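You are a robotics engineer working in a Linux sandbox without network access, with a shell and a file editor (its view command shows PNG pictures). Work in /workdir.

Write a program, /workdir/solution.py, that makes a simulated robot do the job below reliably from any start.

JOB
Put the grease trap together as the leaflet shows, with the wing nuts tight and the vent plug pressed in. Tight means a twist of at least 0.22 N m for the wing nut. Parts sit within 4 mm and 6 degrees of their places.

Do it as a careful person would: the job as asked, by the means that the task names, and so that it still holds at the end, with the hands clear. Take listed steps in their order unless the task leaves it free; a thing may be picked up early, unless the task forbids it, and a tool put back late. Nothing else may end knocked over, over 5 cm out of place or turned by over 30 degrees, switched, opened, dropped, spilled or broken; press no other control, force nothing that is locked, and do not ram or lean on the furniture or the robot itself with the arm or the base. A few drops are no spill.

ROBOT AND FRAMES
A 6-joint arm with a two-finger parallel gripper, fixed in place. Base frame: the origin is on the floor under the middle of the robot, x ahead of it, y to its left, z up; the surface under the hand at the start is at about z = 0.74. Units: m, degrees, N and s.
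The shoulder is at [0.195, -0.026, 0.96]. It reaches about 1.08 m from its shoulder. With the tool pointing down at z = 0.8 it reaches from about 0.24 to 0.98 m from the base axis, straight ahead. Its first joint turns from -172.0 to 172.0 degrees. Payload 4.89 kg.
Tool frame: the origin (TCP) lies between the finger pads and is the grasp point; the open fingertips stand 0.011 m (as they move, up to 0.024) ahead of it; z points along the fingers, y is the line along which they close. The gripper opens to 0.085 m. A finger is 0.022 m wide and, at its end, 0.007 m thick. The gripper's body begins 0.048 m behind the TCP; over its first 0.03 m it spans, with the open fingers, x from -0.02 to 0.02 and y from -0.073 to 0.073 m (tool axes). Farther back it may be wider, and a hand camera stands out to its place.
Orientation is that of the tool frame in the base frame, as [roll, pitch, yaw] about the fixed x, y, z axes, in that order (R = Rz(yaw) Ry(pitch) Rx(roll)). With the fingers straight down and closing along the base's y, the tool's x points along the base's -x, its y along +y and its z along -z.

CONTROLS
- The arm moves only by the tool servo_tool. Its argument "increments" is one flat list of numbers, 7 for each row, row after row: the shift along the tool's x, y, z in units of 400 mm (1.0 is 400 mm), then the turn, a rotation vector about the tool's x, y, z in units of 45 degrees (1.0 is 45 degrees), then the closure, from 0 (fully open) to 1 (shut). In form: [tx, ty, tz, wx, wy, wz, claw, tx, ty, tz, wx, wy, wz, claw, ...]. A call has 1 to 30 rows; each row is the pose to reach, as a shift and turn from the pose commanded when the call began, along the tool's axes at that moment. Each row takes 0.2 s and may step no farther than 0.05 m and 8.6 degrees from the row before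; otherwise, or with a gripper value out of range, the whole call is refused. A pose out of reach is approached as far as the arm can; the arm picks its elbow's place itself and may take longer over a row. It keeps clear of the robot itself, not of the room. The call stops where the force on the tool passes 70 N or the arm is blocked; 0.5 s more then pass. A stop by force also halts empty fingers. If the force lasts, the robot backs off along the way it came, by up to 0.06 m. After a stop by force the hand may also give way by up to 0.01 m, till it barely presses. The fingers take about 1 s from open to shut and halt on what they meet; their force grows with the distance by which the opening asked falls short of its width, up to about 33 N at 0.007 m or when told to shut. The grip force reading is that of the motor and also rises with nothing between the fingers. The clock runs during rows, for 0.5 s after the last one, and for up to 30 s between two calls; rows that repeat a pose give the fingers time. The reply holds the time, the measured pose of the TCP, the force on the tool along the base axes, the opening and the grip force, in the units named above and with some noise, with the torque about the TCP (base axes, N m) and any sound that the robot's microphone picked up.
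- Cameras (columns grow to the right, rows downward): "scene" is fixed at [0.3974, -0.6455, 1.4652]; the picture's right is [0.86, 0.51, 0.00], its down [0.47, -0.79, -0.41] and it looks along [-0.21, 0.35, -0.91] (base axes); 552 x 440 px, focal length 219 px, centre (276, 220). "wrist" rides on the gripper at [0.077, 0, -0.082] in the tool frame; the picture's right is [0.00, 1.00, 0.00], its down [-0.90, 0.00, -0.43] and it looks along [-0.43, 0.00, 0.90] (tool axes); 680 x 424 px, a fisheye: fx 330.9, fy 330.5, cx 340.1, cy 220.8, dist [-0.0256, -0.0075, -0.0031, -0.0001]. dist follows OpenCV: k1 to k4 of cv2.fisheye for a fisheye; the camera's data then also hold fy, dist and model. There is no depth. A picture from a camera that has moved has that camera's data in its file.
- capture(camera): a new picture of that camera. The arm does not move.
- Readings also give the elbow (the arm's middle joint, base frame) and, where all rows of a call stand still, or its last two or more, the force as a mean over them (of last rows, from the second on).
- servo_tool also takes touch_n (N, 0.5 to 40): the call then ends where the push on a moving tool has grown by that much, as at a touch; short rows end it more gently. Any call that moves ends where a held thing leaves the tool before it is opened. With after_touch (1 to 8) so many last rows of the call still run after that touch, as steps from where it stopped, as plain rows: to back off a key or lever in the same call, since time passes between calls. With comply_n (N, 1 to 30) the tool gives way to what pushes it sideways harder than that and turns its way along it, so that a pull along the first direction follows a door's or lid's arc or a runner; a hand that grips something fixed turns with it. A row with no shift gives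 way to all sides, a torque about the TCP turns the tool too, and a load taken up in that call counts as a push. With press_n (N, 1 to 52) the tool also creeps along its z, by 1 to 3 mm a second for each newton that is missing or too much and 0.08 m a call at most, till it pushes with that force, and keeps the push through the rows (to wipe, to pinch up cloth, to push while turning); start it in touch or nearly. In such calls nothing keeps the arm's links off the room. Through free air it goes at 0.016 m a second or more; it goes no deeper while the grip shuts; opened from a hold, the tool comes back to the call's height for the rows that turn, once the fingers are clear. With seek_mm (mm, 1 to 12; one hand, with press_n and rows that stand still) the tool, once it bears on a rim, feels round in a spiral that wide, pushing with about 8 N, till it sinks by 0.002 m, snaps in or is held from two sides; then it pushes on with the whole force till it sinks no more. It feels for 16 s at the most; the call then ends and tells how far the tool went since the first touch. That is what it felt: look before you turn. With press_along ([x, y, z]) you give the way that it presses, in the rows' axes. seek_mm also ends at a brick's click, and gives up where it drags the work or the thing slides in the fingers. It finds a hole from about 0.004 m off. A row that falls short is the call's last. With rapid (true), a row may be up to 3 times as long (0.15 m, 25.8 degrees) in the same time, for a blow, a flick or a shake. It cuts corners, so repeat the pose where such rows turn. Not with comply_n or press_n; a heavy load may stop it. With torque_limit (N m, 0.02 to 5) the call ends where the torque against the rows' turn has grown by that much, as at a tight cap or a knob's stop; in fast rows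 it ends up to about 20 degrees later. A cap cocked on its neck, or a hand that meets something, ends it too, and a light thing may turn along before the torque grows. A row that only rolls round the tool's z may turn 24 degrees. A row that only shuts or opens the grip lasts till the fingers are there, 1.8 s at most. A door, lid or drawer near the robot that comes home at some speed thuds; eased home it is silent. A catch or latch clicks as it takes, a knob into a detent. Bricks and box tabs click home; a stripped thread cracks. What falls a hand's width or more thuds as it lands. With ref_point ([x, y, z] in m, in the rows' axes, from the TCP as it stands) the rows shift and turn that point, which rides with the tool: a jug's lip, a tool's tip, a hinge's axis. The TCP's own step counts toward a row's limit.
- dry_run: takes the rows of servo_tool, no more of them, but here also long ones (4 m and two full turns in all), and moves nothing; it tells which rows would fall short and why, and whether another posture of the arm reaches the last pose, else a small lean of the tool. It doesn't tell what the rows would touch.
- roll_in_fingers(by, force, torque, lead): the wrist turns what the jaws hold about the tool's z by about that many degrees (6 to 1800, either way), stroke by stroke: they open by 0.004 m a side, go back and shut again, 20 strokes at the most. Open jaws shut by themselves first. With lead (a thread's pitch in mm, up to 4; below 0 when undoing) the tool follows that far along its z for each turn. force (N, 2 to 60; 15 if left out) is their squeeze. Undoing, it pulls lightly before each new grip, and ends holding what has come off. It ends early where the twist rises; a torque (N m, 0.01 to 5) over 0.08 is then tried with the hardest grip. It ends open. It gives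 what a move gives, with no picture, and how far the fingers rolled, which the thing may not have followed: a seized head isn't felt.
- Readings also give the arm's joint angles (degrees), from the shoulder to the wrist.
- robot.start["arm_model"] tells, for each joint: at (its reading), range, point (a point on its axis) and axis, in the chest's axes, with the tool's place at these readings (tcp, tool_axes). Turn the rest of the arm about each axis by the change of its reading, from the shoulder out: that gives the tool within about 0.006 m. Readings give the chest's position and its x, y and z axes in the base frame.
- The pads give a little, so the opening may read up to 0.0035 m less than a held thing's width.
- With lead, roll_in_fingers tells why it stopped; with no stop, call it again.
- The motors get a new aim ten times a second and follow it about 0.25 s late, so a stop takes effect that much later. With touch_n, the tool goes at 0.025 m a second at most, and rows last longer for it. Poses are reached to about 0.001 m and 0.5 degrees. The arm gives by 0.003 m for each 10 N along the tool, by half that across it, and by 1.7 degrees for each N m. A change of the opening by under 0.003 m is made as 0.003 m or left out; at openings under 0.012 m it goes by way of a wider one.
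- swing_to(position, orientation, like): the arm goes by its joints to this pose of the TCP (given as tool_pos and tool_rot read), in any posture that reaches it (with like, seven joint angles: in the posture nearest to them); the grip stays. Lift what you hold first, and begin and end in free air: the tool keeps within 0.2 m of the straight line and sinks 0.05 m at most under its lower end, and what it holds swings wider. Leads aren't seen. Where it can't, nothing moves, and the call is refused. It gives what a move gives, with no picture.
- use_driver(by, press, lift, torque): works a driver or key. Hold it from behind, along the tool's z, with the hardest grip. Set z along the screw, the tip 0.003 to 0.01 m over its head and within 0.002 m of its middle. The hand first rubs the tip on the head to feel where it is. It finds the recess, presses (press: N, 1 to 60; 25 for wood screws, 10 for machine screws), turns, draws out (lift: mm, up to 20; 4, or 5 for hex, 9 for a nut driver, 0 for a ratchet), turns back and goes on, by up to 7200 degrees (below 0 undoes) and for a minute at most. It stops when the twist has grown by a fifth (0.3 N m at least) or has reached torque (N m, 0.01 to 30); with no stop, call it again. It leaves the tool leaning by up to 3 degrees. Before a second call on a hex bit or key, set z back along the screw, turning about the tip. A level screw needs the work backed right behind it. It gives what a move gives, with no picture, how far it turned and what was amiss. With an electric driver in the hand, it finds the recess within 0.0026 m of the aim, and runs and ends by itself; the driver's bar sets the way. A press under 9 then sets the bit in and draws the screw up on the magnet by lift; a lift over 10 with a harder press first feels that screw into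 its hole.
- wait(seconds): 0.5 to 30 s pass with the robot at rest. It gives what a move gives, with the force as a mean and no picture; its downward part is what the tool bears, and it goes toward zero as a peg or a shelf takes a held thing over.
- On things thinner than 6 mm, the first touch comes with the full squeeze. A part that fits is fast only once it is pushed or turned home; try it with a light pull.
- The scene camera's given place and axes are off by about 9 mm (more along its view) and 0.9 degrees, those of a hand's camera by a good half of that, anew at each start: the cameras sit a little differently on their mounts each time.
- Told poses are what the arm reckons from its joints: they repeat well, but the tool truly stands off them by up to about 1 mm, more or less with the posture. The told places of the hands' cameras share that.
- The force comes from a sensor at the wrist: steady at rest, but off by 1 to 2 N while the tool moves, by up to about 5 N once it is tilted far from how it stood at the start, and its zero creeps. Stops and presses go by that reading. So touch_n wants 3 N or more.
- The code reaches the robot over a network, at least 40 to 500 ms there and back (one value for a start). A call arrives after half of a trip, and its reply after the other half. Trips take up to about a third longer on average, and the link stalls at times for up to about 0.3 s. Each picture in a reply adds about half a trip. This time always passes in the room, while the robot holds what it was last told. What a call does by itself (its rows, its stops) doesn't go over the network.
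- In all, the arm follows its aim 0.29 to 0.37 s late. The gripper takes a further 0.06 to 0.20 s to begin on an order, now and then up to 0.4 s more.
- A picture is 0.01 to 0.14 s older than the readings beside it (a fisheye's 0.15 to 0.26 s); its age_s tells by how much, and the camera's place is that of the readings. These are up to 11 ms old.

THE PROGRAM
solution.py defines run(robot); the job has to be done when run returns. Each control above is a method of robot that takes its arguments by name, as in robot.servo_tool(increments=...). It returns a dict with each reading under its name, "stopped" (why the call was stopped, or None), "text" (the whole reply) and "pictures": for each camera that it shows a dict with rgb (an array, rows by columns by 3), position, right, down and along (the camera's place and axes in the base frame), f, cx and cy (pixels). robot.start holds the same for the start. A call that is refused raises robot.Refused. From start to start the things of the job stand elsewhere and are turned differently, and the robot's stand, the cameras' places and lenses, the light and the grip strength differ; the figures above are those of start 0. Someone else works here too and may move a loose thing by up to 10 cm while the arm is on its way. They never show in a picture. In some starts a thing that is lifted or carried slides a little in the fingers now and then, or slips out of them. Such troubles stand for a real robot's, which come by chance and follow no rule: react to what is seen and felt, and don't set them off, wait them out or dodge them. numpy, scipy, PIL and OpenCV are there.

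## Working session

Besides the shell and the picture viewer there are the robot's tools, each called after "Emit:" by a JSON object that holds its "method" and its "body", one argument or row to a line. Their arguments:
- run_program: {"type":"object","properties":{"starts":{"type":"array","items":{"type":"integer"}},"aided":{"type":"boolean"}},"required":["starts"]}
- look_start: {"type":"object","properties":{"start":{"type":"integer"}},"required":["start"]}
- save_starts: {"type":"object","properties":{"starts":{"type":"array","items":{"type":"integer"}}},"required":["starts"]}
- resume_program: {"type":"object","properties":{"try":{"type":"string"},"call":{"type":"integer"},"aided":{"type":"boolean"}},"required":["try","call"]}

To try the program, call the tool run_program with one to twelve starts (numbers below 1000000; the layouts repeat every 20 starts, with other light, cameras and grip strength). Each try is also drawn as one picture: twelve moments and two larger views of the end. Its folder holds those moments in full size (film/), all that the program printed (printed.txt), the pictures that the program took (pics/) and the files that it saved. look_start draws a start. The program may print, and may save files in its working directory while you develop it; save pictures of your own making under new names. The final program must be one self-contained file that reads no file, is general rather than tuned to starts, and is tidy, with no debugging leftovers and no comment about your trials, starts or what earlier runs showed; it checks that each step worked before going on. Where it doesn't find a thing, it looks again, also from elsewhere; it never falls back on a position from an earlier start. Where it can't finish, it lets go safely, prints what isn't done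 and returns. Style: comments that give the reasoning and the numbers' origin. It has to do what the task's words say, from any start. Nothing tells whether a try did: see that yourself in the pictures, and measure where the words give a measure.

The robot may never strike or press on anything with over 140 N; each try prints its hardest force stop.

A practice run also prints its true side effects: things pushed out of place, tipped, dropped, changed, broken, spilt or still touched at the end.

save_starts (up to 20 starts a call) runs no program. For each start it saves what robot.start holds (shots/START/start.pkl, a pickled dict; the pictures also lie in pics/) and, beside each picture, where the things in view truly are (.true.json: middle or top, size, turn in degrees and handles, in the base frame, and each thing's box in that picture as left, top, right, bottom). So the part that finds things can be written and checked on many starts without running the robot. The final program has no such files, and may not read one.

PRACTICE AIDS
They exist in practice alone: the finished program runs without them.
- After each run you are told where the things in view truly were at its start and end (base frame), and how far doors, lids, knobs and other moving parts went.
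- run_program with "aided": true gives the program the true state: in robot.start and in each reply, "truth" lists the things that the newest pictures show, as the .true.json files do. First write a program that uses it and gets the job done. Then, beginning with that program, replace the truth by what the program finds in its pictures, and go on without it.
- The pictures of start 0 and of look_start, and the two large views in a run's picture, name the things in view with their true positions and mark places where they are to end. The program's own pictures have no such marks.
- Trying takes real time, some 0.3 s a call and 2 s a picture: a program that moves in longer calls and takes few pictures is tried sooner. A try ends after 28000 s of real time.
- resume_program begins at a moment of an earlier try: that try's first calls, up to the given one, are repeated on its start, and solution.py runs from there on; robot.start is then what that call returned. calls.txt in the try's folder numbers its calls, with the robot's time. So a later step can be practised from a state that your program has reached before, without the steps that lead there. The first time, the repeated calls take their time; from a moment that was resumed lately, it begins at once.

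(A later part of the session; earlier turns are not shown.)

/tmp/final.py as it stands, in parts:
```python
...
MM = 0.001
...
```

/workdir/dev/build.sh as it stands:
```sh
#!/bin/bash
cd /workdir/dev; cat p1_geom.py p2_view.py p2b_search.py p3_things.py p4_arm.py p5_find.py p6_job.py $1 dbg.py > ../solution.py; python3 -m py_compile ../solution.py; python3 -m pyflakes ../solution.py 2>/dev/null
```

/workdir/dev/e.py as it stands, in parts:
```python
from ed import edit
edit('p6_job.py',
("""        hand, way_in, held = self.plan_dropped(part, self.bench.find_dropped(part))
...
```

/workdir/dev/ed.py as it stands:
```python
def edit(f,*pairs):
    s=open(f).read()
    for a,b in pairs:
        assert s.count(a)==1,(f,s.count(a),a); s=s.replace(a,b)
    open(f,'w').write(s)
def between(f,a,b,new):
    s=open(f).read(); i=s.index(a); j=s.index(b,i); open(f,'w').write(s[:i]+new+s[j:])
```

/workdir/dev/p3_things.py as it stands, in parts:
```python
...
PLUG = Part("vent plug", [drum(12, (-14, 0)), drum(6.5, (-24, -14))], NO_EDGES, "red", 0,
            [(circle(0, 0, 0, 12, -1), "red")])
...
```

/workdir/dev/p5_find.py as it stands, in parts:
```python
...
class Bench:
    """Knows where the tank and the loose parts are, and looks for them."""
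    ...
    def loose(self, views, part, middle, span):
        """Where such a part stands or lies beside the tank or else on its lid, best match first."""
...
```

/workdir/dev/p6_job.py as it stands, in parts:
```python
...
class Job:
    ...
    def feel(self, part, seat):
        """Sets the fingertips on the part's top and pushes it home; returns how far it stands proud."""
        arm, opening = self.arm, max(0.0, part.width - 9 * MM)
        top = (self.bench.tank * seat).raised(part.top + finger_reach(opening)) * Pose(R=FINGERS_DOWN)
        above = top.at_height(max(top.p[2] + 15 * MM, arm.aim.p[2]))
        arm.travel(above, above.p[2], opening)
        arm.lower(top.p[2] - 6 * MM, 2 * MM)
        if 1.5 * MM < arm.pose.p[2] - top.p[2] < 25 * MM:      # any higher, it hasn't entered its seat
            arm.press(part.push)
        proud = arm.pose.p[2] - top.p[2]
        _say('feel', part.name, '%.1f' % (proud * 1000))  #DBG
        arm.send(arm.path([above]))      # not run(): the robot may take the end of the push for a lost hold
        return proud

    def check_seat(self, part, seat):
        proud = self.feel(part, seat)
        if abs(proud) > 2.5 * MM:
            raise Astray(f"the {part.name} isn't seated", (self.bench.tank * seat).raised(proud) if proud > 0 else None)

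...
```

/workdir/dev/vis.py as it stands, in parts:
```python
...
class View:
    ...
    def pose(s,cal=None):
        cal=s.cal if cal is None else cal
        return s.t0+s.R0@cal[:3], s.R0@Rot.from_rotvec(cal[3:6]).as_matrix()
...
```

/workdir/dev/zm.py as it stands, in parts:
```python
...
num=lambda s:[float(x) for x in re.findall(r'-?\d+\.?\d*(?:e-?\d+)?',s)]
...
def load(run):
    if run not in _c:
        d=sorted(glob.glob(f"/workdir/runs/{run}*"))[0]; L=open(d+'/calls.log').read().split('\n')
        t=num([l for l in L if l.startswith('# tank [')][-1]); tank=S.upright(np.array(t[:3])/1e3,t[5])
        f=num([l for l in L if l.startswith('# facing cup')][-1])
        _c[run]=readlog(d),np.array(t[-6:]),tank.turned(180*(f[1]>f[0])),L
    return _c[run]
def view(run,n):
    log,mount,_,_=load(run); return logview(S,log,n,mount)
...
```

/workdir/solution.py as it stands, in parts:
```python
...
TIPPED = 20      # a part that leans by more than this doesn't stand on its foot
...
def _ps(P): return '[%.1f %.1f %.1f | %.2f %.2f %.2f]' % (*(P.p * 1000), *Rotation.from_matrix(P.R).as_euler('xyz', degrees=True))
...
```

```bash
cd /workdir/runs; for d in 032_start*; do echo "$d plug $(grep 'feel vent' $d/calls.log | awk '{print $NF}' | tr '\n' ' ') tight $(grep '^# tight' $d/calls.log | awk '{print $3}' | tr '\n' ' ') bound $(grep '^# bound' $d/calls.log | awk '{print $3}' | tr '\n' ' ') feel $(grep '^# feel' $d/calls.log | grep -v vent | awk '{print $NF}' | tr '\n' ' ')"; done; grep -h "END" 032_start415/calls.log | cut -c1-900; grep -B14 -A3 'feel vent' 032_start415/calls.log | cut -c1-230
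```

```text
032_start412 plug -0.8  tight 0.390 0.340 0.370 0.430  bound 2179 2163 2181 2177  feel -0.9 -0.8 -1.2 -0.6 -0.9 -0.4 -0.5 -0.7 
032_start413 plug -0.6  tight 0.320 0.400 0.380 0.360  bound 2173 2166 2184 2184  feel -0.4 -0.3 -0.3 0.1 -0.5 -0.3 -0.0 -0.2 
032_start414 plug -0.2  tight 0.350 0.390 0.380 0.390  bound 2178 2177 2189 2175  feel -0.1 -0.3 0.0 0.4 -0.4 -0.1 0.3 0.0 
032_start415 plug 1.3  tight 0.380 0.320 0.370 0.350  bound 2182 2174 2188 2182  feel 0.2 0.3 0.0 0.8 0.3 0.7 0.6 0.3 
032_start416 plug 0.9  tight 0.320 0.390 0.380 0.330  bound 2181 2180 2183 2184  feel 1.2 1.1 1.1 1.2 1.2 1.5 1.5 1.4 
032_start417 plug -1.8  tight 0.320 0.400 0.340 0.320  bound 2175 2178 2185 2183  feel -0.6 -0.6 -0.5 0.1 -0.6 -0.1 -0.2 -0.3 
032_start418 plug 0.9  tight 0.350 0.340 0.340 0.340  bound 2171 2166 2185 2180  feel 0.8 1.0 1.3 1.5 1.2 1.5 1.5 1.4 
032_start419 plug -0.3  tight 0.340 0.330 0.390 0.320  bound 2180 2161 2181 2176  feel 0.0 0.1 0.0 0.4 -0.1 0.1 0.3 0.2 
032_start420 plug -1.0  tight 0.350 0.380 0.380 0.350  bound 2173 2179 2180 2187  feel -0.5 -0.4 -0.4 0.1 -0.7 -0.2 -0.1 -0.2 
032_start421 plug 0.3  tight 0.400 0.330 0.360 0.320  bound 2173 2177 2186 2179  feel 0.7 0.6 0.7 1.1 0.6 1.0 1.0 0.6 
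032_start422 plug -0.8  tight 0.340 0.360 0.420 0.380  bound 2176 2163 2176 2173  feel -0.4 -0.5 -0.5 0.3 -0.2 -0.1 -0.2 -0.2 
032_start423 plug -0.9  tight 0.330 0.340 0.330 0.340  bound 2182 2163 2186 2175  feel -0.7 -0.5 -0.5 0.0 -0.6 -0.4 -0.2 -0.4 
# END []
#   in hand 0.64 47
# slide [0.0 -0.1 -0.1 | 0.00 0.00 0.00]
# follow False [0.3 0.7 0.0 | 0.00 0.00 -0.08] 0.77 81 ('[0.3 0.7 0.0 | 0.00 0.00 -0.10]', (0.78), 80)
408 t1187.5 r6  p[0.6271, 0.0717, 0.9448] [-179.8, -0.2, -175.3] F[-0.19, 0.38, -0.39] M-0.02 w0.0236 g26.4 j-10.9 
409 t1189.5 r3 {'touch_n': 5} p[0.6268, 0.072, 0.9159] [-179.8, -0.2, -175.3] F[-0.3, -0.9, -0.4] M-0.03 w0.0236 g26.3 j-10.9 
410 t1191.0 r3  p[0.6269, 0.072, 0.9157] [-179.8, -0.2, -175.3] F[-0.4, -0.9, -0.57] M-0.03 w0.0236 g26.9 j-10.9 
411 t1192.4 r3  p[0.6269, 0.072, 0.9157] [-179.8, -0.2, -175.3] F[-0.41, -0.86, -0.59] M-0.03 w0.0236 g26.8 j-10.9 
412 t1194.9 r10 {'touch_n': 5} p[0.6273, 0.0718, 0.8982] [-179.8, -0.2, -175.3] F[0.6, 0.2, -2.6] M-0.02 w0.0236 g26.4 j-10.9 stopped in row 9: TOUCH
# down 0 [0.8 -0.1 3.8 | -0.20 0.10 0.22]
413 t1202.8 r8 {'press_n': 28, 'press_along': '', 'seek_mm': 5} p[0.6263, 0.0706, 0.8935] [178.0, 1.3, -175.5] F[1.36, -0.24, 7.3] M-0.04 w0.0236 g26.1 j-11.9 the tool went since the first touch: [-0.001, -0.0014, -0.0043] | stopp
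# sought [0.2 -0.7 -0.9 | 2.00 -1.40 0.02]
414 t1204.9 r2  p[0.6264, 0.0706, 0.8935] [178.0, 1.3, -175.5] F[-0.39, -0.88, 0.61] M-0.03 w0.0443 g0.1 j-11.9 
415 t1208.0 r6  p[0.6266, 0.0711, 0.921] [-179.9, 0.0, -175.5] F[-0.05, -0.51, -0.52] M-0.04 w0.0143 g0.1 j-10.8 
416 t1211.1 r13 {'touch_n': 5} p[0.6269, 0.0717, 0.9046] [-179.9, 0.0, -175.5] F[0.7, 0.2, 0.5] M-0.02 w0.0143 g0.1 j-10.8 heard: snap | stopped in row 12: TOUCH
# feel vent plug 1.3
417 t1212.2 r1  p[0.627, 0.0715, 0.9184] [-179.8, 0.0, -175.5] F[-0.8, -0.5, -0.3] M-0.04 w0.0143 g0.1 j-10.8 
418 t1215.7 r8  p[0.6266, 0.0718, 1.0199] [179.8, 0.1, -175.5] F[-0.78, -0.23, -0.72] M-0.05 w0.0853 g0.1 j-10.9 
419 capture wrist real1938 
```

```bash
cd /workdir/runs; grep "^413 " 032_start415/calls.log; for d in 032_start* 027_start*; do echo "$d: $(grep -n 'snap' $d/calls.log | cut -d' ' -f1,4-7 | tr '\n' ';') $(grep -B8 'feel vent' $d/calls.log | grep -E 'sought|down|seek' | sed -e 's/.*the tool went since the first touch://' | cut -c1-210 | tr '\n' ' ')"; done
```

```text
413 t1202.8 r8 {'press_n': 28, 'press_along': '', 'seek_mm': 5} p[0.6263, 0.0706, 0.8935] [178.0, 1.3, -175.5] F[1.36, -0.24, 7.3] M-0.04 w0.0236 g26.1 j-11.9 the tool went since the first touch: [-0.001, -0.0014, -0.0043] | stopped in row 8: it sank and bears again, or is held from two sides; the commanded pose is now the measured one
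032_start412: 570:402 {'press_n': 28, 'press_along': '',; # down 0 [0.2 0.2 4.6 | -0.10 -0.25 -0.27]  [0.0001, 0.001, -0.0054] | heard: snap | stopped in row 8: it sank and bears again, or is held from two sides; the commanded pose is now the measured one # sought [0.6 0.8 -1.6 | -2.00 -0.95 -0.08] 
032_start413: 587:411 {'press_n': 28, 'press_along': '',; # down 0 [0.6 0.2 7.9 | 0.10 -0.12 -0.32]  [0.0007, -0.0001, -0.0087] | heard: snap | stopped in row 8: it sank and bears again, or is held from two sides; the commanded pose is now the measured one # sought [1.3 0.9 -3.0 | -0.10 -0.62 -0.31] 
032_start414: 589:416 {'press_n': 28, 'press_along': '',; # down 0 [0.4 0.2 8.2 | -0.10 -0.08 -0.19]  [-0.0001, -0.0004, -0.0075] | heard: snap | stopped in row 8: it sank and bears again, or is held from two sides; the commanded pose is now the measured one # sought [1.0 0.8 -1.5 | 0.80 -0.68 -0.19] 
032_start415: 593:416 {'touch_n': 5} p[0.6269, 0.0717,; # down 0 [0.8 -0.1 3.8 | -0.20 0.10 0.22]  [-0.001, -0.0014, -0.0043] | stopped in row 8: it sank and bears again, or is held from two sides; the commanded pose is now the measured one # sought [0.2 -0.7 -0.9 | 2.00 -1.40 0.02] 
032_start416: 586:414 {'press_n': 28, 'press_along': '',; # down 0 [0.9 -0.2 4.9 | -0.10 0.14 -0.15]  [-0.0008, 0.0002, -0.0057] | heard: snap | stopped in row 8: it sank and bears again, or is held from two sides; the commanded pose is now the measured one # sought [1.1 -0.3 -1.7 | 1.80 1.04 0.45] 
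032_start417: 576:403 {'press_n': 28, 'press_along': ''}; # down 0 [0.7 -0.2 3.2 | 0.00 -0.09 -0.31]  [0.0003, 0.0025, -0.0018] | stopped in row 8: it sank and bears again, or is held from two sides; the commanded pose is now the measured one # sought [2.7 0.1 1.2 | -1.58 0.80 -0.19] 
032_start418: 577:403 {'press_n': 28, 'press_along': '',; # down 0 [0.3 -0.0 8.1 | -0.20 -0.03 -0.19]  [-0.0015, -0.0001, -0.0095] | heard: snap | stopped in row 8: it sank and bears again, or is held from two sides; the commanded pose is now the measured one # sought [-1.5 0.0 -1.4 | -0.30 -0.03 -0.19] 
032_start419: 624:441 {'press_n': 28, 'press_along': '',; # down 0 [0.5 0.3 4.9 | 0.00 -0.05 0.10]  [0.0002, -0.0007, -0.0054] | heard: snap | stopped in row 8: it sank and bears again, or is held from two sides; the commanded pose is now the measured one # sought [1.0 -0.1 -1.4 | 1.60 -0.65 -0.20] 
032_start420: 605:428 {'press_n': 28, 'press_along': ''}; # down 0 [0.3 0.4 4.1 | 0.00 -0.01 -0.10]  [-0.0003, 0.0011, -0.0012] | stopped in row 8: it sank and bears again, or is held from two sides; the commanded pose is now the measured one # sought [-0.1 -0.4 2.3 | 2.00 -1.01 -0.20] 
032_start421: 622:436 {'press_n': 28, 'press_along': '',; # down 0 [-0.1 0.3 8.5 | -0.20 -0.03 -0.03]  [-0.0017, 0.0024, -0.0101] | heard: snap | stopped in row 8: it sank and bears again, or is held from two sides; the commanded pose is now the measured one # sought [-3.0 0.8 -1.5 | -0.10 0.17 -0.03] 
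032_start422: 728:526 {'press_n': 28, 'press_along': '',; # down 0 [0.6 0.9 7.6 | 0.40 -0.19 -0.22]  [-0.0002, 0.0007, -0.0074] | heard: snap | stopped in row 8: it sank and bears again, or is held from two sides; the commanded pose is now the measured one # sought [0.6 1.2 -1.8 | -0.40 0.61 -0.22] 
032_start423: 570:403 {'press_n': 28, 'press_along': '',; # down 0 [0.5 0.6 3.4 | 0.10 0.04 -0.10]  [-0.0001, 0.0001, -0.0104] | heard: snap | stopped in row 8: it sank and bears again, or is held from two sides; the commanded pose is now the measured one # sought [0.7 0.3 -7.6 | 0.70 -0.76 -0.30] 
027_start121:  
027_start123: 569:398 {'press_n': 28, 'press_along': '',; # down 0 [0.3 0.0 7.9 | 0.20 0.07 0.00]  [0.0002, -0.0005, -0.0074] | heard: snap | stopped in row 8: it sank and bears again, or is held from two sides; the commanded pose is now the measured one # sought [2.0 0.4 -1.7 | -0.00 0.27 0.00] 
027_start124: 739:516 {'press_n': 28, 'press_along': '',; # down 0 [0.9 0.0 7.2 | 0.10 0.03 -0.21]  [0.0008, -0.0002, -0.0185] | heard: snap | stopped in row 8: it sank and bears again, or is held from two sides; the commanded pose is now the measured one # sought [2.0 0.3 -13.4 | 0.30 -0.87 -0.11] 
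027_start127: 562:392 {'press_n': 28, 'press_along': '',; # down 0 [0.5 -0.6 5.1 | 0.20 0.11 0.06]  [-0.0009, 0.0, -0.005] | heard: snap | stopped in row 8: it sank and bears again, or is held from two sides; the commanded pose is now the measured one # sought [0.2 -0.4 -1.2 | 0.80 -1.69 0.06] 
027_start128: 553:384 {'press_n': 28, 'press_along': '',; # down 0 [0.4 0.4 4.6 | -0.10 -0.16 0.28]  [-0.0004, -0.001, -0.0056] | heard: snap | stopped in row 8: it sank and bears again, or is held from two sides; the commanded pose is now the measured one # sought [1.1 0.0 -1.6 | 2.10 -0.96 -0.23] 
027_start129: 559:387 {'press_n': 28, 'press_along': '',; # down 0 [0.6 0.5 7.1 | 0.20 -0.03 -0.32]  [0.0001, 0.0007, -0.0084] | heard: snap | stopped in row 8: it sank and bears again, or is held from two sides; the commanded pose is now the measured one # sought [1.2 0.6 -3.2 | -0.00 -0.13 0.19] 
027_start130: 643:443 {'press_n': 28, 'press_along': '',; # down 0 [0.7 -0.7 4.9 | -0.30 0.05 0.04]  [0.0008, -0.001, -0.0052] | heard: snap | stopped in row 8: it sank and bears again, or is held from two sides; the commanded pose is now the measured one # sought [1.0 -1.1 -0.9 | 1.70 1.45 0.25] 
027_start131: 563:392 {'press_n': 28, 'press_along': '',; # down 0 [0.8 -0.0 5.5 | 0.00 -0.04 -0.19]  [0.0001, 0.0002, -0.0075] | heard: snap | stopped in row 8: it sank and bears again, or is held from two sides; the commanded pose is now the measured one # sought [0.8 0.2 -1.7 | -0.10 -0.14 -0.19] 
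027_start134: 606:422 {'press_n': 28, 'press_along': ''}; # down 0 [0.6 -0.2 4.0 | 0.10 -0.09 0.19]  [-0.0011, 0.0003, -0.0011] | stopped in row 8: it sank and bears again, or is held from two sides; the commanded pose is now the measured one # sought [-0.0 -0.8 2.5 | 1.40 -1.29 0.18] 
027_start140:  
027_start141: 605:421 {'press_n': 28, 'press_along': '',; # down 0 [0.8 0.0 7.0 | 0.10 -0.29 -0.10]  [0.0001, -0.0003, -0.0103] | heard: snap | stopped in row 8: it sank and bears again, or is held from two sides; the commanded pose is now the measured one # sought [1.2 -0.2 -4.4 | -0.10 -0.19 -0.10] 
027_start146: 567:392 {'press_n': 28, 'press_along': ''}; # down 0 [0.1 0.2 4.6 | -0.20 -0.10 0.12]  [0.0023, 0.0015, -0.0016] | stopped in row 8: it sank and bears again, or is held from two sides; the commanded pose is now the measured one # sought [2.5 0.1 2.1 | 0.90 1.00 0.42] 
```

```bash
cd /workdir/dev; python3 - <<'E'
from ed import *
edit('p6_job.py',
('''        if 1.5 * MM < arm.pose.p[2] - top.p[2] < 25 * MM:      # any higher, it hasn't entered its seat
''','''        # The plug may lack less than can be felt to its snap, so it always gets its push. A part that
        # stands more than 25 mm proud hasn't entered its seat, and no push would help.
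        if (-3 if part is PLUG else 1.5) * MM < arm.pose.p[2] - top.p[2] < 25 * MM:
'''),
('''        if abs(proud) > 2.5 * MM:
''','''        if not -3.5 * MM < proud < 2.5 * MM:      # a firm push reads 1 mm too deep
'''))
E
cd ../runs; grep -n -E "^# (TROUBLE|aside|plan|matches|near|gripped|feel|tight)" 032_start422/calls.log | sed -n '/feel lid/,$p' | cut -c1-260 | head -70
```

```text
277:# feel lid -0.2
283:# plan wing nut cost 4.2 tilt 0 j6 -82
286:# matches wing nut [('[370.7 620.0 752.4 | 0.00 0.00 136.17]', (0.73), 71), ('[413.2 662.9 752.1 | 0.00 0.00 133.65]', (0.7), 70), ('[455.7 706.0 752.7 | 0.00 0.00 134.39]', (0.83), 72), ('[457.2 707.7 749.1 | 114.00 2.14 132.11]', (0.91), 58), ('[414.2 66
289:# matches wing nut [('[369.8 619.7 756.2 | 0.00 0.00 137.41]', (0.65), 145), ('[454.5 705.2 754.8 | 0.00 0.00 132.81]', (0.79), 145), ('[411.7 662.6 754.8 | 0.00 0.00 134.73]', (0.76), 143), ('[370.9 622.0 756.7 | 37.64 -8.53 123.61]', (0.4), 121), ('[458.
290:# plan wing nut cost 4.3 tilt 0 j6 -83
291:# plan wing nut cost 4.3 tilt 0 j6 -83
294:# near [411.7 662.6 754.8 | 0.00 0.00 134.73] [411.8 662.7 754.7 | 0.00 0.00 135.35] 0 0 0.71 73
300:# gripped [-0.0 -0.1 -0.7 | 0.00 0.00 -0.00] 0.63
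343:# tight 0.340 idle -0.010
345:# plan wing nut cost 4.2 tilt 0 j6 -83
348:# matches wing nut [('[360.9 506.0 751.7 | 0.00 0.00 80.49]', (0.62), 71), ('[370.7 620.8 751.7 | 0.00 0.00 135.12]', (0.74), 70), ('[448.9 710.6 754.1 | 0.00 0.00 83.61]', (0.42), 69), ('[459.1 709.0 748.3 | 100.36 0.55 134.04]', (0.86), 58), ('[372.1 622
351:# matches wing nut [('[360.3 506.6 751.7 | 0.00 0.00 82.85]', (0.71), 146), ('[369.4 620.3 754.5 | 0.00 0.00 135.16]', (0.72), 148), ('[454.6 705.4 754.7 | 0.00 0.00 132.07]', (0.79), 145), ('[358.1 506.7 755.9 | 33.11 -12.74 -106.11]', (0.4), 122), ('[459
352:# plan wing nut cost 4.2 tilt 0 j6 -83
353:# plan wing nut cost 4.2 tilt 0 j6 -83
356:# near [369.4 620.3 754.5 | 0.00 0.00 135.16] [369.2 620.5 754.6 | 0.00 0.00 135.12] 0 0 0.67 73
362:# gripped [0.0 -0.1 -0.4 | 0.00 0.00 0.00] 0.63
408:# tight 0.360 idle -0.020
410:# plan wing nut cost 5.9 tilt 0 j6 -84
413:# matches wing nut [('[455.1 706.0 752.1 | 0.00 0.00 133.34]', (0.83), 70), ('[456.3 706.5 749.7 | 133.55 -1.93 135.11]', (0.89), 56), ('[456.4 706.7 749.2 | 134.64 -2.18 135.15]', (0.91), 56), ('[455.7 706.0 751.4 | 135.31 -2.24 135.20]', (0.91), 56)]
416:# matches wing nut [('[454.2 705.3 754.6 | 0.00 0.00 135.25]', (0.81), 143), ('[457.2 708.3 746.0 | 135.83 1.12 133.47]', (0.55), 113), ('[455.9 706.9 751.1 | 138.84 1.77 133.56]', (0.53), 113), ('[453.3 704.4 755.8 | 25.34 -1.54 -59.26]', (0.52), 126), ('
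417:# plan wing nut cost 6.5 tilt 0 j6 -84
418:# plan wing nut cost 6.5 tilt 0 j6 -84
421:# near [454.2 705.3 754.6 | 0.00 0.00 135.25] [454.2 705.2 755.0 | 0.00 0.00 135.32] 0 0 0.73 73
427:# gripped [0.0 -0.1 -0.7 | 0.00 0.00 -0.00] 0.74
474:# tight 0.420 idle 0.000
476:# plan wing nut cost 11.1 tilt 20 j6 -31
479:# matches wing nut [('[358.7 506.2 752.6 | 0.00 0.00 87.60]', (0.63), 70), ('[361.9 506.4 745.2 | 131.90 6.06 81.28]', (0.84), 56), ('[363.4 505.6 743.4 | 135.60 4.70 80.47]', (0.84), 56), ('[362.1 505.7 746.2 | 137.55 0.70 82.89]', (0.88), 56)]
482:# matches wing nut [('[360.2 506.9 749.9 | 0.00 0.00 84.06]', (0.71), 143), ('[362.4 505.9 745.7 | 136.04 6.11 80.07]', (0.54), 112), ('[361.7 506.1 748.2 | 142.09 0.56 82.33]', (0.47), 115), ('[359.3 507.1 750.6 | 26.03 -6.53 -107.94]', (0.47), 118), ('[3
483:# plan wing nut cost 11.4 tilt 20 j6 -31
484:# plan wing nut cost 11.4 tilt 20 j6 -31
487:# near [360.2 506.9 749.9 | 0.00 0.00 84.06] [360.1 507.1 749.3 | 0.00 0.00 83.71] 0 0 0.84 80
490:# TROUBLE the fingers met something on the way down to the wing nut
492:# plan wing nut cost 14.0 tilt 10 j6 145
495:# matches wing nut [('[359.4 506.9 751.7 | 0.00 0.00 82.02]', (0.64), 70), ('[362.3 505.9 745.5 | 131.94 1.58 81.62]', (0.89), 56), ('[362.5 505.9 745.1 | 133.22 2.44 81.14]', (0.89), 56), ('[361.5 506.1 747.2 | 134.05 3.15 80.80]', (0.91), 56)]
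498:# matches wing nut [('[360.1 506.9 750.5 | 0.00 0.00 83.20]', (0.76), 148), ('[362.6 506.3 744.8 | 133.07 7.42 78.95]', (0.55), 113), ('[362.2 506.2 746.9 | 137.69 2.46 80.31]', (0.5), 114), ('[358.6 506.9 752.0 | 33.60 -7.74 -104.56]', (0.42), 118), ('[36
499:# plan wing nut cost 14.1 tilt 10 j6 146
500:# aside cost 9.6  [360.1 506.9 750.5 | 0.00 0.00 83.20] [361.7 519.8 781.2 | 180.00 0.00 83.20] [0.0 0.0 0.0 | 180.00 0.00 180.00] tilt after 0
516:# plan wing nut cost 2.9 tilt 0 j6 11
519:# matches wing nut [('[685.9 267.9 752.4 | 0.00 0.00 7.86]', (0.59), 70), ('[686.0 269.6 746.5 | 130.53 -3.42 -178.36]', (0.73), 56), ('[685.6 270.6 745.5 | 135.02 0.03 -179.76]', (0.75), 56), ('[685.7 269.8 748.3 | 139.45 -1.33 -179.35]', (0.75), 56)]
522:# matches wing nut [('[685.8 264.4 756.4 | 0.00 0.00 -0.65]', (0.73), 143), ('[685.6 267.6 750.9 | 132.30 -1.30 -179.66]', (0.52), 114), ('[685.5 267.4 752.3 | 136.89 -0.58 -179.89]', (0.5), 113), ('[684.9 263.1 757.7 | 28.72 -11.89 8.15]', (0.4), 126), ('
523:# plan wing nut cost 2.9 tilt 0 j6 12
524:# plan wing nut cost 2.9 tilt 0 j6 12
527:# near [685.8 264.4 756.4 | 0.00 0.00 -0.65] [685.7 264.8 755.7 | 0.00 0.00 -1.07] 0 0 0.66 73
533:# gripped [-0.0 -0.0 0.4 | -0.00 0.00 -0.00] 0.54
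584:# tight 0.380 idle -0.030
586:# plan vent plug cost 0.4 tilt 0 j6 6
589:# matches vent plug [('[496.4 748.1 767.9 | 0.00 0.00 0.00]', (0.94), 96), ('[488.7 759.1 759.0 | 53.81 -0.28 -152.77]', (0.54), 105), ('[494.2 750.5 756.5 | 66.25 -0.83 46.49]', (0.55), 96), ('[501.3 751.4 753.8 | 91.79 0.03 94.68]', (0.46), 104), ('[488.
592:# matches vent plug [('[496.7 747.7 768.7 | 0.00 0.00 0.00]', (0.97), 192), ('[493.3 745.2 766.5 | 43.32 2.19 -54.14]', (0.73), 190), ('[487.9 754.3 755.9 | 93.44 -0.01 -123.42]', (0.47), 208), ('[496.8 747.7 754.6 | 179.74 -0.01 38.77]', (0.98), 180), ('[
593:# aside cost 80.1 any [496.8 747.7 754.6 | 179.74 -0.01 38.77] [496.7 747.7 783.5 | -180.00 0.00 -135.00] [0.0 0.0 0.0 | 180.00 0.00 -90.00] tilt after 180
608:# plan vent plug cost 0.3 tilt 0 j6 3
611:# matches vent plug [('[685.1 264.2 767.4 | 0.00 0.00 0.00]', (0.95), 96), ('[684.7 277.5 759.3 | 54.29 0.20 176.99]', (0.55), 106), ('[684.5 267.6 756.0 | 71.87 -1.08 4.30]', (0.49), 90), ('[675.9 275.1 747.0 | 99.56 0.17 -104.21]', (0.51), 103), ('[684.4
614:# matches vent plug [('[685.0 264.2 766.7 | 0.00 0.00 0.00]', (0.97), 192), ('[680.2 264.3 765.4 | 43.56 3.06 -95.26]', (0.7), 194), ('[683.6 274.7 753.2 | 96.97 0.15 -169.12]', (0.55), 207), ('[685.0 264.1 752.7 | -179.38 -0.02 -174.06]', (0.97), 172), ('
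615:# aside cost 93.7  [685.1 264.1 752.7 | 179.36 -0.03 37.62] [694.0 252.5 767.7 | 180.00 -60.00 127.62] [0.0 0.0 0.0 | 180.00 29.36 -90.00] tilt after 90
631:# plan vent plug cost 0.3 tilt 0 j6 -2
634:# matches vent plug [('[684.8 269.8 769.4 | 0.00 0.00 0.00]', (0.66), 96), ('[683.8 266.2 748.7 | 84.77 0.04 -0.19]', (0.98), 97), ('[684.5 275.9 758.5 | 47.99 -0.21 178.91]', (0.53), 106), ('[675.0 278.4 754.9 | 79.91 0.76 -104.28]', (0.5), 107), ('[684.2
637:# matches vent plug [('[683.6 274.1 760.2 | 0.00 0.00 0.00]', (0.6), 192), ('[684.6 262.4 755.6 | 89.60 -0.04 0.15]', (0.91), 206), ('[683.9 274.6 757.3 | 67.21 -0.58 -169.92]', (0.42), 211), ('[684.6 262.3 755.5 | 90.29 -0.01 -0.12]', (0.92), 208), ('[685
638:# aside cost 10.9  [684.6 262.3 755.5 | 90.29 -0.01 -0.12] [684.5 253.4 770.7 | 180.00 -40.00 89.88] [0.0 0.0 0.0 | 180.00 40.00 180.00] tilt after 10
653:# plan vent plug cost 0.3 tilt 0 j6 -3
656:# matches vent plug [('[684.0 265.4 767.5 | 0.00 0.00 0.00]', (1.0), 96), ('[682.8 279.2 758.6 | 57.43 0.12 178.35]', (0.54), 105), ('[683.4 267.8 757.5 | 66.86 -1.24 14.31]', (0.5), 90), ('[673.9 271.9 747.2 | 105.05 0.81 -86.80]', (0.51), 102), ('[682.4 
659:# matches vent plug [('[683.8 265.6 766.0 | 0.00 0.00 0.00]', (0.97), 192), ('[679.5 268.1 766.6 | 39.21 2.60 -125.71]', (0.48), 191), ('[677.5 274.0 753.2 | 96.71 0.22 -138.15]', (0.45), 207), ('[683.8 265.6 752.0 | -179.85 0.01 37.94]', (0.97), 179), ('[
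660:# aside cost 94.6  [683.8 265.6 752.0 | -179.85 0.01 37.94] [692.8 254.0 767.7 | 180.00 -60.00 127.94] [0.0 0.0 0.0 | 180.00 30.15 -90.00] tilt after 90
676:# plan vent plug cost 0.3 tilt 0 j6 -2
679:# matches vent plug [('[684.7 270.0 769.3 | 0.00 0.00 0.00]', (0.69), 96), ('[683.9 266.6 750.0 | 80.77 -0.41 2.25]', (0.9), 96), ('[684.3 276.3 758.7 | 46.29 -0.39 177.62]', (0.58), 104), ('[674.3 278.6 752.8 | 85.53 0.42 -102.23]', (0.49), 107), ('[682.8
682:# matches vent plug [('[683.4 274.2 760.7 | 0.00 0.00 0.00]', (0.58), 192), ('[684.3 262.5 755.9 | 89.74 -0.15 0.58]', (0.89), 206), ('[684.3 262.4 755.9 | 90.34 -0.02 0.18]', (0.89), 208), ('[684.2 276.4 756.0 | 89.65 0.03 -179.98]', (0.64), 212), ('[683.
683:# aside cost 10.9  [684.3 262.4 755.9 | 90.34 -0.02 0.18] [684.3 253.5 771.1 | 180.00 -40.00 90.18] [0.0 0.0 0.0 | 180.00 40.00 180.00] tilt after 10
698:# plan vent plug cost 0.3 tilt 0 j6 -3
701:# matches vent plug [('[683.1 264.7 767.6 | 0.00 0.00 0.00]', (1.0), 96), ('[679.2 277.7 758.1 | 53.46 0.42 -163.90]', (0.62), 104), ('[682.2 267.7 757.7 | 63.27 -0.60 14.61]', (0.53), 86), ('[688.3 264.2 753.2 | 97.94 -0.22 56.93]', (0.53), 106), ('[681.7
704:# matches vent plug [('[682.8 265.1 766.1 | 0.00 0.00 0.00]', (1.0), 192), ('[678.4 267.3 766.9 | 39.19 2.41 -126.72]', (0.48), 188), ('[682.5 267.0 758.9 | 34.68 -4.33 20.22]', (0.45), 187), ('[677.3 274.1 753.5 | 94.70 -0.04 -144.26]', (0.43), 209), ('[6
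705:# plan vent plug cost 0.3 tilt 0 j6 -3
706:# plan vent plug cost 0.3 tilt 0 j6 -3
```

```bash
cd /workdir/runs; for d in 026_start* 027_start* 032_start*; do awk -v d=$d '/^# plan/{p=$3" "$4} /^# aside/{print d, p, substr($0,1,75)} /^# TROUBLE/{print d, p, substr($0,1,100)}' $d/calls.log; done | cut -c1-150 | grep -v 026_start121 | head -70; grep -n "fits.append\|sorted(fits" ../dev/p5_find.py
```

```text
026_start120 wing nut # aside cost 2.9  [351.2 -458.6 751.8 | 0.00 0.00 45.02] [349.3 -456.6 767.
026_start120 vent plug # TROUBLE the vent plug didn't go into its place
026_start120 vent plug # TROUBLE the vent plug didn't go into its place
026_start122 wing nut # TROUBLE the fingers met something on the way down to the wing nut
026_start122 wing nut # aside cost 8.7  [359.8 506.9 751.5 | 0.00 0.00 83.27] [361.3 519.8 781.2 
026_start133 lid cost # TROUBLE the arm was stopped: stopped in row 4: the held thing left the tool; the commanded pose is
026_start135 wing nut # aside cost 5.4  [502.7 178.3 750.4 | 0.00 0.00 166.67] [501.1 183.5 765.9
027_start121 yellow baffle # TROUBLE the arm was stopped: stopped in row 3: the held thing left the tool; the commanded pose is
027_start121 inlet pipe # TROUBLE the arm was stopped: stopped in row 16: the held thing left the tool; the commanded pose i
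027_start121 inlet pipe # TROUBLE no inlet pipe was found
027_start124 wing nut # aside cost 22.4  [541.5 -77.6 752.8 | 86.72 0.12 11.50] [542.6 -82.9 769.
027_start124 wing nut # TROUBLE the fingers missed the wing nut
027_start124 wing nut # aside cost 41.3  [530.0 -71.1 751.0 | 94.08 -0.11 17.55] [530.9 -73.8 769
027_start124 wing nut # TROUBLE the fingers missed the wing nut
027_start124 wing nut # aside cost 65.2  [529.6 -70.2 750.7 | 104.96 0.26 16.75] [528.8 -67.6 769
027_start124 wing nut # TROUBLE the fingers missed the wing nut
027_start124 wing nut # aside cost 35.2  [535.5 -69.8 750.5 | 95.39 -0.16 39.29] [540.5 -75.9 770
027_start124 wing nut # aside cost 13.8  [461.0 -74.5 746.3 | 84.17 0.00 -30.48] [459.6 -76.9 765
027_start124 vent plug # aside cost 6.8  [684.9 212.9 761.5 | 57.14 -0.02 -156.28] [682.2 219.1 77
027_start130 lid cost # TROUBLE the arm was stopped: stopped in row 7: the held thing left the tool; the commanded pose is
027_start130 wing nut # TROUBLE the arm was stopped: stopped in row 7: the held thing left the tool; the commanded pose is
027_start130 wing nut # TROUBLE the wing nut sits badly between the fingers
027_start130 wing nut # aside cost 7.6  [485.1 188.6 756.1 | 0.00 0.00 20.09] [489.2 190.0 783.4 
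027_start134 wing nut # TROUBLE the arm was stopped: stopped in row 7: the held thing left the tool; the commanded pose is
027_start140 green baffle # TROUBLE the arm was stopped: stopped in row 3: the held thing left the tool; the commanded pose is
027_start140 wing nut # aside cost 3.0  [352.3 -459.1 752.5 | 0.00 0.00 45.24] [350.4 -457.2 768.
027_start140 wing nut # TROUBLE the arm was stopped: stopped in row 19: the held thing left the tool; the commanded pose i
027_start140 wing nut # TROUBLE the arm was stopped: stopped in row 6: the held thing left the tool; the commanded pose is
027_start140 wing nut # TROUBLE the wing nut couldn't be made out from near by
027_start140 wing nut # TROUBLE the wing nut couldn't be made out from near by
027_start140 wing nut # TROUBLE the wing nut couldn't be made out from near by
027_start140 wing nut # TROUBLE the wing nut couldn't be made out from near by
027_start140 wing nut # TROUBLE the wing nut couldn't be made out from near by
027_start140 wing nut # TROUBLE the wing nut couldn't be made out from near by
027_start140 wing nut # TROUBLE the wing nut couldn't be made out from near by
027_start140 wing nut # TROUBLE the wing nut couldn't be made out from near by
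027_start141 strainer basket # TROUBLE the arm was stopped: stopped in row 6: the held thing left the tool; the commanded pose is
027_start141 wing nut # aside cost 6.9  [359.2 -447.7 751.2 | 0.00 0.00 141.06] [362.4 -440.4 766
032_start413 green baffle # TROUBLE the green baffle has slid in the fingers
032_start415 wing nut # aside cost 5.4  [502.3 180.3 751.8 | 0.00 0.00 166.24] [500.8 185.5 766.7
032_start419 wing nut # TROUBLE the arm was stopped: stopped in row 7: the held thing left the tool; the commanded pose is
032_start419 wing nut # aside cost 42.1  [500.9 38.0 746.6 | 89.16 -3.51 169.19] [501.4 40.8 765.
032_start420 wing nut # aside cost 3.0  [351.9 -459.4 751.2 | 0.00 0.00 45.57] [350.0 -457.5 766.
032_start421 wing nut # aside cost 6.8  [360.3 -449.2 752.4 | 0.00 0.00 143.50] [363.3 -441.8 767
032_start422 wing nut # TROUBLE the fingers met something on the way down to the wing nut
032_start422 wing nut # aside cost 9.6  [360.1 506.9 750.5 | 0.00 0.00 83.20] [361.7 519.8 781.2 
032_start422 vent plug # aside cost 80.1 any [496.8 747.7 754.6 | 179.74 -0.01 38.77] [496.7 747.7
032_start422 vent plug # aside cost 93.7  [685.1 264.1 752.7 | 179.36 -0.03 37.62] [694.0 252.5 76
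032_start422 vent plug # aside cost 10.9  [684.6 262.3 755.5 | 90.29 -0.01 -0.12] [684.5 253.4 770
032_start422 vent plug # aside cost 94.6  [683.8 265.6 752.0 | -179.85 0.01 37.94] [692.8 254.0 76
032_start422 vent plug # aside cost 10.9  [684.3 262.4 755.9 | 90.34 -0.02 0.18] [684.3 253.5 771.
49:                fits.append((fit, shape))
52:    for fit, shape in sorted(fits, key=lambda pair: -pair[0].support):
```

```bash
cd /workdir/dev; cat > t59.py <<'E'
import re,glob,sys
for f in sorted(glob.glob('/workdir/runs/0[23]*_start*/calls.log')):
    if '/030_' in f: continue
    for l in open(f):
        if l.startswith('# matches vent plug'):
            m=re.findall(r"\[(\S+) (\S+) (\S+) \| (\S+) (\S+) (\S+)\]', \((\S+)\), (\d+)",l)
            m=[[float(x) for x in r] for r in m]
            up=[r for r in m if abs(r[3])<1e-3 and abs(r[4])<1e-3]; dn=[r for r in m if abs(r[3])>160]
            if up and dn:
                u=max(up,key=lambda r:r[6]); d=max(dn,key=lambda r:r[6])
                if d[6]>u[6]-0.06: print(f.split('/')[3],'up z %.0f s %.2f n %d'%(u[2],u[6],u[7]),'| down z %.0f s %.2f n %d'%(d[2],d[6],d[7]))
E
python3 t59.py | head -80
```

```text
Traceback (most recent call last):
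  File "/workdir/dev/t59.py", line 7, in <module>
    m=[[float(x) for x in r] for r in m]
        ~~~~~^^^
ValueError: could not convert string to float: "('[584.7"
```

```bash
cd /workdir/dev; sed -i 's/r"\\\[(\\S+) (\\S+) (\\S+) \\| /r"\\[([-\\d.]+) (\\S+) (\\S+) \\| /' t59.py; python3 t59.py | head -90
```

```text
021_start101 up z 769 s 1.00 n 96 | down z 743 s 1.00 n 86
021_start102 up z 768 s 0.98 n 96 | down z 742 s 0.97 n 89
021_start103 up z 768 s 1.00 n 96 | down z 742 s 1.00 n 88
021_start104 up z 768 s 1.00 n 96 | down z 742 s 1.00 n 86
021_start107 up z 768 s 1.00 n 96 | down z 742 s 1.00 n 91
021_start108 up z 768 s 1.00 n 96 | down z 742 s 1.00 n 90
021_start109 up z 768 s 1.00 n 96 | down z 743 s 1.00 n 90
021_start110 up z 768 s 1.00 n 96 | down z 742 s 1.00 n 90
021_start111 up z 768 s 1.00 n 96 | down z 742 s 1.00 n 96
021_start114 up z 768 s 1.00 n 96 | down z 742 s 1.00 n 94
021_start119 up z 768 s 1.00 n 96 | down z 742 s 1.00 n 89
026_start120 up z 768 s 1.00 n 96 | down z 742 s 1.00 n 89
026_start122 up z 768 s 0.94 n 96 | down z 742 s 0.89 n 91
026_start125 up z 768 s 1.00 n 96 | down z 742 s 1.00 n 87
026_start126 up z 768 s 1.00 n 96 | down z 742 s 1.00 n 96
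026_start132 up z 768 s 1.00 n 96 | down z 742 s 1.00 n 89
026_start133 up z 768 s 1.00 n 96 | down z 742 s 1.00 n 87
026_start135 up z 768 s 1.00 n 96 | down z 742 s 1.00 n 89
026_start136 up z 768 s 1.00 n 96 | down z 742 s 1.00 n 88
026_start137 up z 768 s 1.00 n 96 | down z 743 s 1.00 n 88
026_start138 up z 768 s 1.00 n 96 | down z 742 s 1.00 n 88
026_start139 up z 768 s 0.96 n 96 | down z 742 s 0.94 n 88
027_start123 up z 768 s 1.00 n 96 | down z 743 s 1.00 n 89
027_start124 up z 767 s 0.69 n 179 | down z 743 s 0.67 n 172
027_start124 up z 768 s 0.90 n 96 | down z 742 s 0.99 n 87
027_start124 up z 764 s 0.81 n 192 | down z 750 s 0.85 n 173
027_start124 up z 767 s 1.00 n 96 | down z 742 s 1.00 n 87
027_start124 up z 766 s 1.00 n 192 | down z 752 s 1.00 n 175
027_start127 up z 768 s 1.00 n 96 | down z 742 s 1.00 n 89
027_start128 up z 768 s 0.99 n 96 | down z 742 s 1.00 n 88
027_start128 up z 769 s 0.99 n 192 | down z 755 s 0.98 n 180
027_start129 up z 768 s 1.00 n 96 | down z 742 s 1.00 n 94
027_start130 up z 768 s 1.00 n 96 | down z 742 s 1.00 n 91
027_start131 up z 768 s 1.00 n 96 | down z 743 s 1.00 n 92
027_start134 up z 768 s 1.00 n 96 | down z 742 s 1.00 n 90
027_start141 up z 768 s 1.00 n 96 | down z 743 s 1.00 n 88
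027_start146 up z 768 s 1.00 n 96 | down z 742 s 1.00 n 94
028_start242 up z 768 s 0.93 n 96 | down z 743 s 0.90 n 89
028_start242 up z 768 s 1.00 n 86 | down z 745 s 0.98 n 92
028_start243 up z 768 s 1.00 n 96 | down z 743 s 1.00 n 88
028_start243 up z 768 s 0.67 n 96 | down z 741 s 0.97 n 96
028_start243 up z 770 s 0.43 n 192 | down z 741 s 0.77 n 183
028_start243 up z 768 s 0.64 n 96 | down z 741 s 0.62 n 86
028_start243 up z 770 s 0.44 n 192 | down z 744 s 0.77 n 182
028_start243 up z 770 s 0.47 n 96 | down z 745 s 0.60 n 96
028_start243 up z 763 s 0.44 n 192 | down z 739 s 0.66 n 184
028_start243 up z 767 s 0.99 n 96 | down z 741 s 1.00 n 90
028_start243 up z 766 s 0.99 n 192 | down z 752 s 0.99 n 174
028_start246 up z 768 s 1.00 n 96 | down z 742 s 1.00 n 86
028_start246 up z 768 s 0.61 n 96 | down z 742 s 0.60 n 86
028_start246 up z 761 s 0.47 n 192 | down z 742 s 0.59 n 173
028_start246 up z 769 s 0.91 n 104 | down z 745 s 0.94 n 103
028_start246 up z 767 s 0.61 n 192 | down z 743 s 0.63 n 178
028_start246 up z 769 s 0.62 n 96 | down z 744 s 0.77 n 96
028_start246 up z 764 s 0.51 n 192 | down z 747 s 0.71 n 180
028_start246 up z 768 s 0.97 n 96 | down z 742 s 0.97 n 86
028_start246 up z 766 s 0.99 n 192 | down z 752 s 0.98 n 173
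032_start412 up z 768 s 1.00 n 96 | down z 743 s 1.00 n 88
032_start413 up z 768 s 1.00 n 96 | down z 743 s 1.00 n 90
032_start414 up z 768 s 1.00 n 96 | down z 743 s 1.00 n 89
032_start415 up z 768 s 1.00 n 96 | down z 743 s 1.00 n 90
032_start416 up z 768 s 1.00 n 96 | down z 742 s 1.00 n 87
032_start417 up z 768 s 1.00 n 96 | down z 743 s 1.00 n 89
032_start418 up z 768 s 0.99 n 96 | down z 742 s 1.00 n 90
032_start418 up z 769 s 0.99 n 192 | down z 755 s 0.99 n 181
032_start419 up z 768 s 1.00 n 96 | down z 743 s 1.00 n 87
032_start420 up z 768 s 1.00 n 96 | down z 743 s 1.00 n 90
032_start421 up z 768 s 1.00 n 96 | down z 743 s 1.00 n 88
032_start422 up z 768 s 0.94 n 96 | down z 743 s 0.95 n 87
032_start422 up z 769 s 0.97 n 192 | down z 755 s 0.98 n 180
032_start422 up z 767 s 0.95 n 96 | down z 742 s 0.97 n 88
032_start422 up z 767 s 0.97 n 192 | down z 753 s 0.98 n 172
032_start422 up z 769 s 0.66 n 96 | down z 740 s 0.74 n 96
032_start422 up z 760 s 0.60 n 192 | down z 745 s 0.63 n 182
032_start422 up z 768 s 1.00 n 96 | down z 742 s 1.00 n 96
032_start422 up z 766 s 0.97 n 192 | down z 752 s 0.97 n 179
032_start422 up z 769 s 0.69 n 96 | down z 740 s 0.68 n 96
032_start422 up z 761 s 0.58 n 192 | down z 745 s 0.62 n 181
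032_start422 up z 768 s 1.00 n 96 | down z 742 s 1.00 n 94
032_start422 up z 766 s 1.00 n 192 | down z 752 s 1.00 n 180
032_start423 up z 768 s 1.00 n 96 | down z 742 s 1.00 n 87
```

```bash
cd /workdir/dev; sed -n 34,62p p5_find.py | cut -c1-140; cat t51.py | head -50
```

```text
def matches(views, shapes, middle, span, most=4, floors=(TRAY,)):
    """The poses within span of middle in which the views show a part in one of its shapes, on one
    of the floors, best first."""
    # The contour of what lies on its side isn't level, so two views may blur it where each alone doesn't.
    searches = [(shape, views) for shape in shapes]
    if len(views) > 1:
        searches += [(shape, [view]) for shape in shapes[1:] for view in views[:2]]
    fits = []
    for (shape, seen), floor in product(searches, floors):
        level = floor - TRAY + shape.level
        for pose in candidates(seen, shape, np.r_[middle[:2], level], span, most):
            # A baffle's cue is a mere line, which its window or holes may draw aside, so it needs the wider search.
            fit = fit_edges(views, shape, pose, shape.leeway, ROUGH if shape in BAFFLES else FINE)
            # From above, the pipes differ only by 30 mm of height.
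            if abs(fit.pose.p[2] - level) < 15 * MM and (shape is shapes[0] or (fit.pose * shape.inside).tilt > TIPPED):
                fits.append((fit, shape))
    _say('matches', shapes[0].name, [(_ps(f.pose * s.inside), round(f.support, 2), f.count) for f, s in fits if f.support > 0.4])  #DBG
    found = []
    for fit, shape in sorted(fits, key=lambda pair: -pair[0].support):
        pose = fit.pose * shape.inside
        if shapes[0] is BASKET and pose.tilt > TIPPED and fit.support > shape.doubt:
            pose = mouth_first(views, pose)
        if fit.support > shape.doubt and fit.count > 20 and all(apart(pose, other) > 20 * MM for other in found):
            found.append(pose)
    return found


def mouth_first(views, pose):
    """A lying basket has the same outline either way round, but by its mouth its side has no holes."""
from zm import *
from solution import *
import time
S._say=lambda *a:said.append(a)
class A: pass
for run,ns,part,p,span in [('027_start121',(175,177),INLET,(446,-700),0.13),('027_start121',(183,185),INLET,(0.03,-0.3),0.3),('027_start121',(195,197),INLET,(0.1,0),0.3),('027_start121',(203,205),INLET,(0.03,-0.3),0.3),('027_start121',(215,217),INLET,(0.1,0),0.3),
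   ('027_start140',(219,),NUT,(110,-726),0.13),('027_start140',(219,221),NUT,(110,-726),0.13),('027_start140',(347,349),NUT,(535,-486),0.13),('027_start140',(339,341),NUT,(535,-486),0.3),('027_start140',(355,357),NUT,(535,-486),0.13),('027_start124',(277,279),NUT,(542,-77),0.13),('027_start124',(342,344),NUT,(542,-77),0.13),('027_start140',(205,207),NUT,(352,-459),0.13),('027_start140',(223,225),NUT,(531,-481),0.13)]:
    b=Bench(None); b.tank=load(run)[2]; said=[]; t=time.time()
    mid=np.r_[p,0]/1e3 if abs(p[0])>1 else b.beside(*p)
    print(run,ns,[S._ps(x) for x in b.loose([view(run,n) for n in ns],part,mid,span)],'%.1fs'%(time.time()-t),sorted([x[1] for x in said[0][2]])[::-1][:5])
```

```bash
cd /workdir/dev; python3 t51.py > /tmp/before.txt 2>&1; python3 - <<'E'
from ed import *
edit('p5_find.py',
('''            # From above, the pipes differ only by 30 mm of height.
            if abs(fit.pose.p[2] - level) < 15 * MM and (shape is shapes[0] or (fit.pose * shape.inside).tilt > TIPPED):
                fits.append((fit, shape))
''','''            # From above, only the height tells the pipes apart (by 30 mm), or the plug from itself head down (by
            # 12 mm). So a fit loses rank once it is farther off its level than a tray's floor is off the table.
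            off = abs(fit.pose.p[2] - level) / MM
            if off < 15 and (shape is shapes[0] or (fit.pose * shape.inside).tilt > TIPPED):
                fits.append((0.015 * max(0, off - 4) - fit.support, fit, shape))
'''),
('for f, s in fits if f.support','for _, f, s in fits if f.support'),
('''    for fit, shape in sorted(fits, key=lambda pair: -pair[0].support):
''','''    for _, fit, shape in sorted(fits, key=lambda ranked: ranked[0]):
'''))
E
./build.sh; python3 t51.py > /tmp/after.txt 2>&1; diff <(sed 's/ [0-9.]*s / /' /tmp/before.txt) <(sed 's/ [0-9.]*s / /' /tmp/after.txt) | cut -c1-260; cat > t60.py <<'E'
from zm import *
from solution import *
S._say=lambda *a:None
# every two-view look at the plug in these runs
for run in '032_start422','032_start418','027_start124','027_start128','028_start243','028_start246':
    log,mount,tank,L=load(run); caps=[]
    for l in L:
        if 'capture wrist' in l: caps.append(int(l.split()[0]))
        if l.startswith('# matches vent plug') and (', 192)' in l or ', 179)' in l) and caps[-1]>20:
            p=num(l.split("[('")[1])[:3]
            b=Bench(None); b.tank=tank
            tr=[(t['centre'],t['tilt']) for t in log[caps[-1]][2].get('truth') or [] if 'plug' in t['name']]
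            print(run,caps[-2:],[S._ps(x) for x in b.loose([view(run,n) for n in caps[-2:]],PLUG,np.array(p)/1e3,0.13)][:1],tr)
E
python3 t60.py
```

```text
8c8
< 027_start140 (347, 349) ['[535.1 -487.2 754.3 | 47.48 3.56 -131.61]'] [np.float64(0.88), np.float64(0.88), np.float64(0.88), np.float64(0.88), np.float64(0.87)]
---
> 027_start140 (347, 349) ['[535.2 -487.2 754.4 | 45.82 3.52 -131.78]'] [np.float64(0.88), np.float64(0.88), np.float64(0.88), np.float64(0.88), np.float64(0.87)]
032_start422 [417, 419] ['[496.7 747.7 768.7 | 0.00 0.00 0.00]'] []
032_start422 [435, 437] ['[685.0 264.2 766.7 | 0.00 0.00 0.00]'] []
032_start422 [454, 456] ['[684.6 262.3 755.5 | 90.22 0.00 -0.17]'] []
032_start422 [472, 474] ['[683.8 265.6 766.0 | 0.00 0.00 0.00]'] []
032_start422 [491, 493] ['[684.3 262.4 755.8 | 90.38 -0.00 0.21]'] []
032_start422 [509, 511] ['[682.8 265.1 766.1 | 0.00 0.00 0.00]'] []
032_start418 [386, 388] ['[795.0 -18.7 769.2 | 0.00 0.00 0.00]'] []
027_start124 [476, 478] ['[684.8 213.3 761.7 | 59.07 0.05 -156.62]'] []
027_start124 [480, 482] ['[685.0 212.9 761.5 | 56.88 -0.02 -156.20]'] []
027_start124 [499, 501] ['[526.5 -534.7 765.8 | 0.00 0.00 0.00]'] []
027_start128 [367, 369] ['[844.7 131.0 769.3 | 0.00 0.00 0.00]'] []
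028_start243 [471, 473] ['[766.2 140.9 740.8 | -174.51 0.68 146.98]'] [([0.766, 0.142, 0.752], 180)]
028_start243 [490, 492] ['[638.5 -239.3 743.9 | -174.63 -0.11 -121.25]'] [([0.637, -0.239, 0.756], 180)]
028_start243 [507, 509] ['[618.2 -338.8 754.5 | 90.95 0.01 -124.47]'] [([0.627, -0.346, 0.756], 90)]
028_start243 [525, 527] ['[635.3 -241.8 766.1 | 0.00 0.00 0.00]'] [([0.634, -0.242, 0.756], 0)]
028_start246 [477, 479] ['[460.3 605.9 742.6 | 164.32 0.30 -67.78]'] [([0.461, 0.607, 0.752], 90)]
028_start246 [485, 487] ['[471.1 606.3 755.0 | 41.71 -0.82 81.43]'] [([0.461, 0.607, 0.752], 90)]
028_start246 [504, 506] ['[546.0 228.5 759.1 | 83.86 0.02 -134.11]'] [([0.555, 0.221, 0.756], 90)]
028_start246 [523, 525] ['[556.8 228.0 766.4 | 0.00 0.00 0.00]'] [([0.557, 0.228, 0.756], 0)]
```

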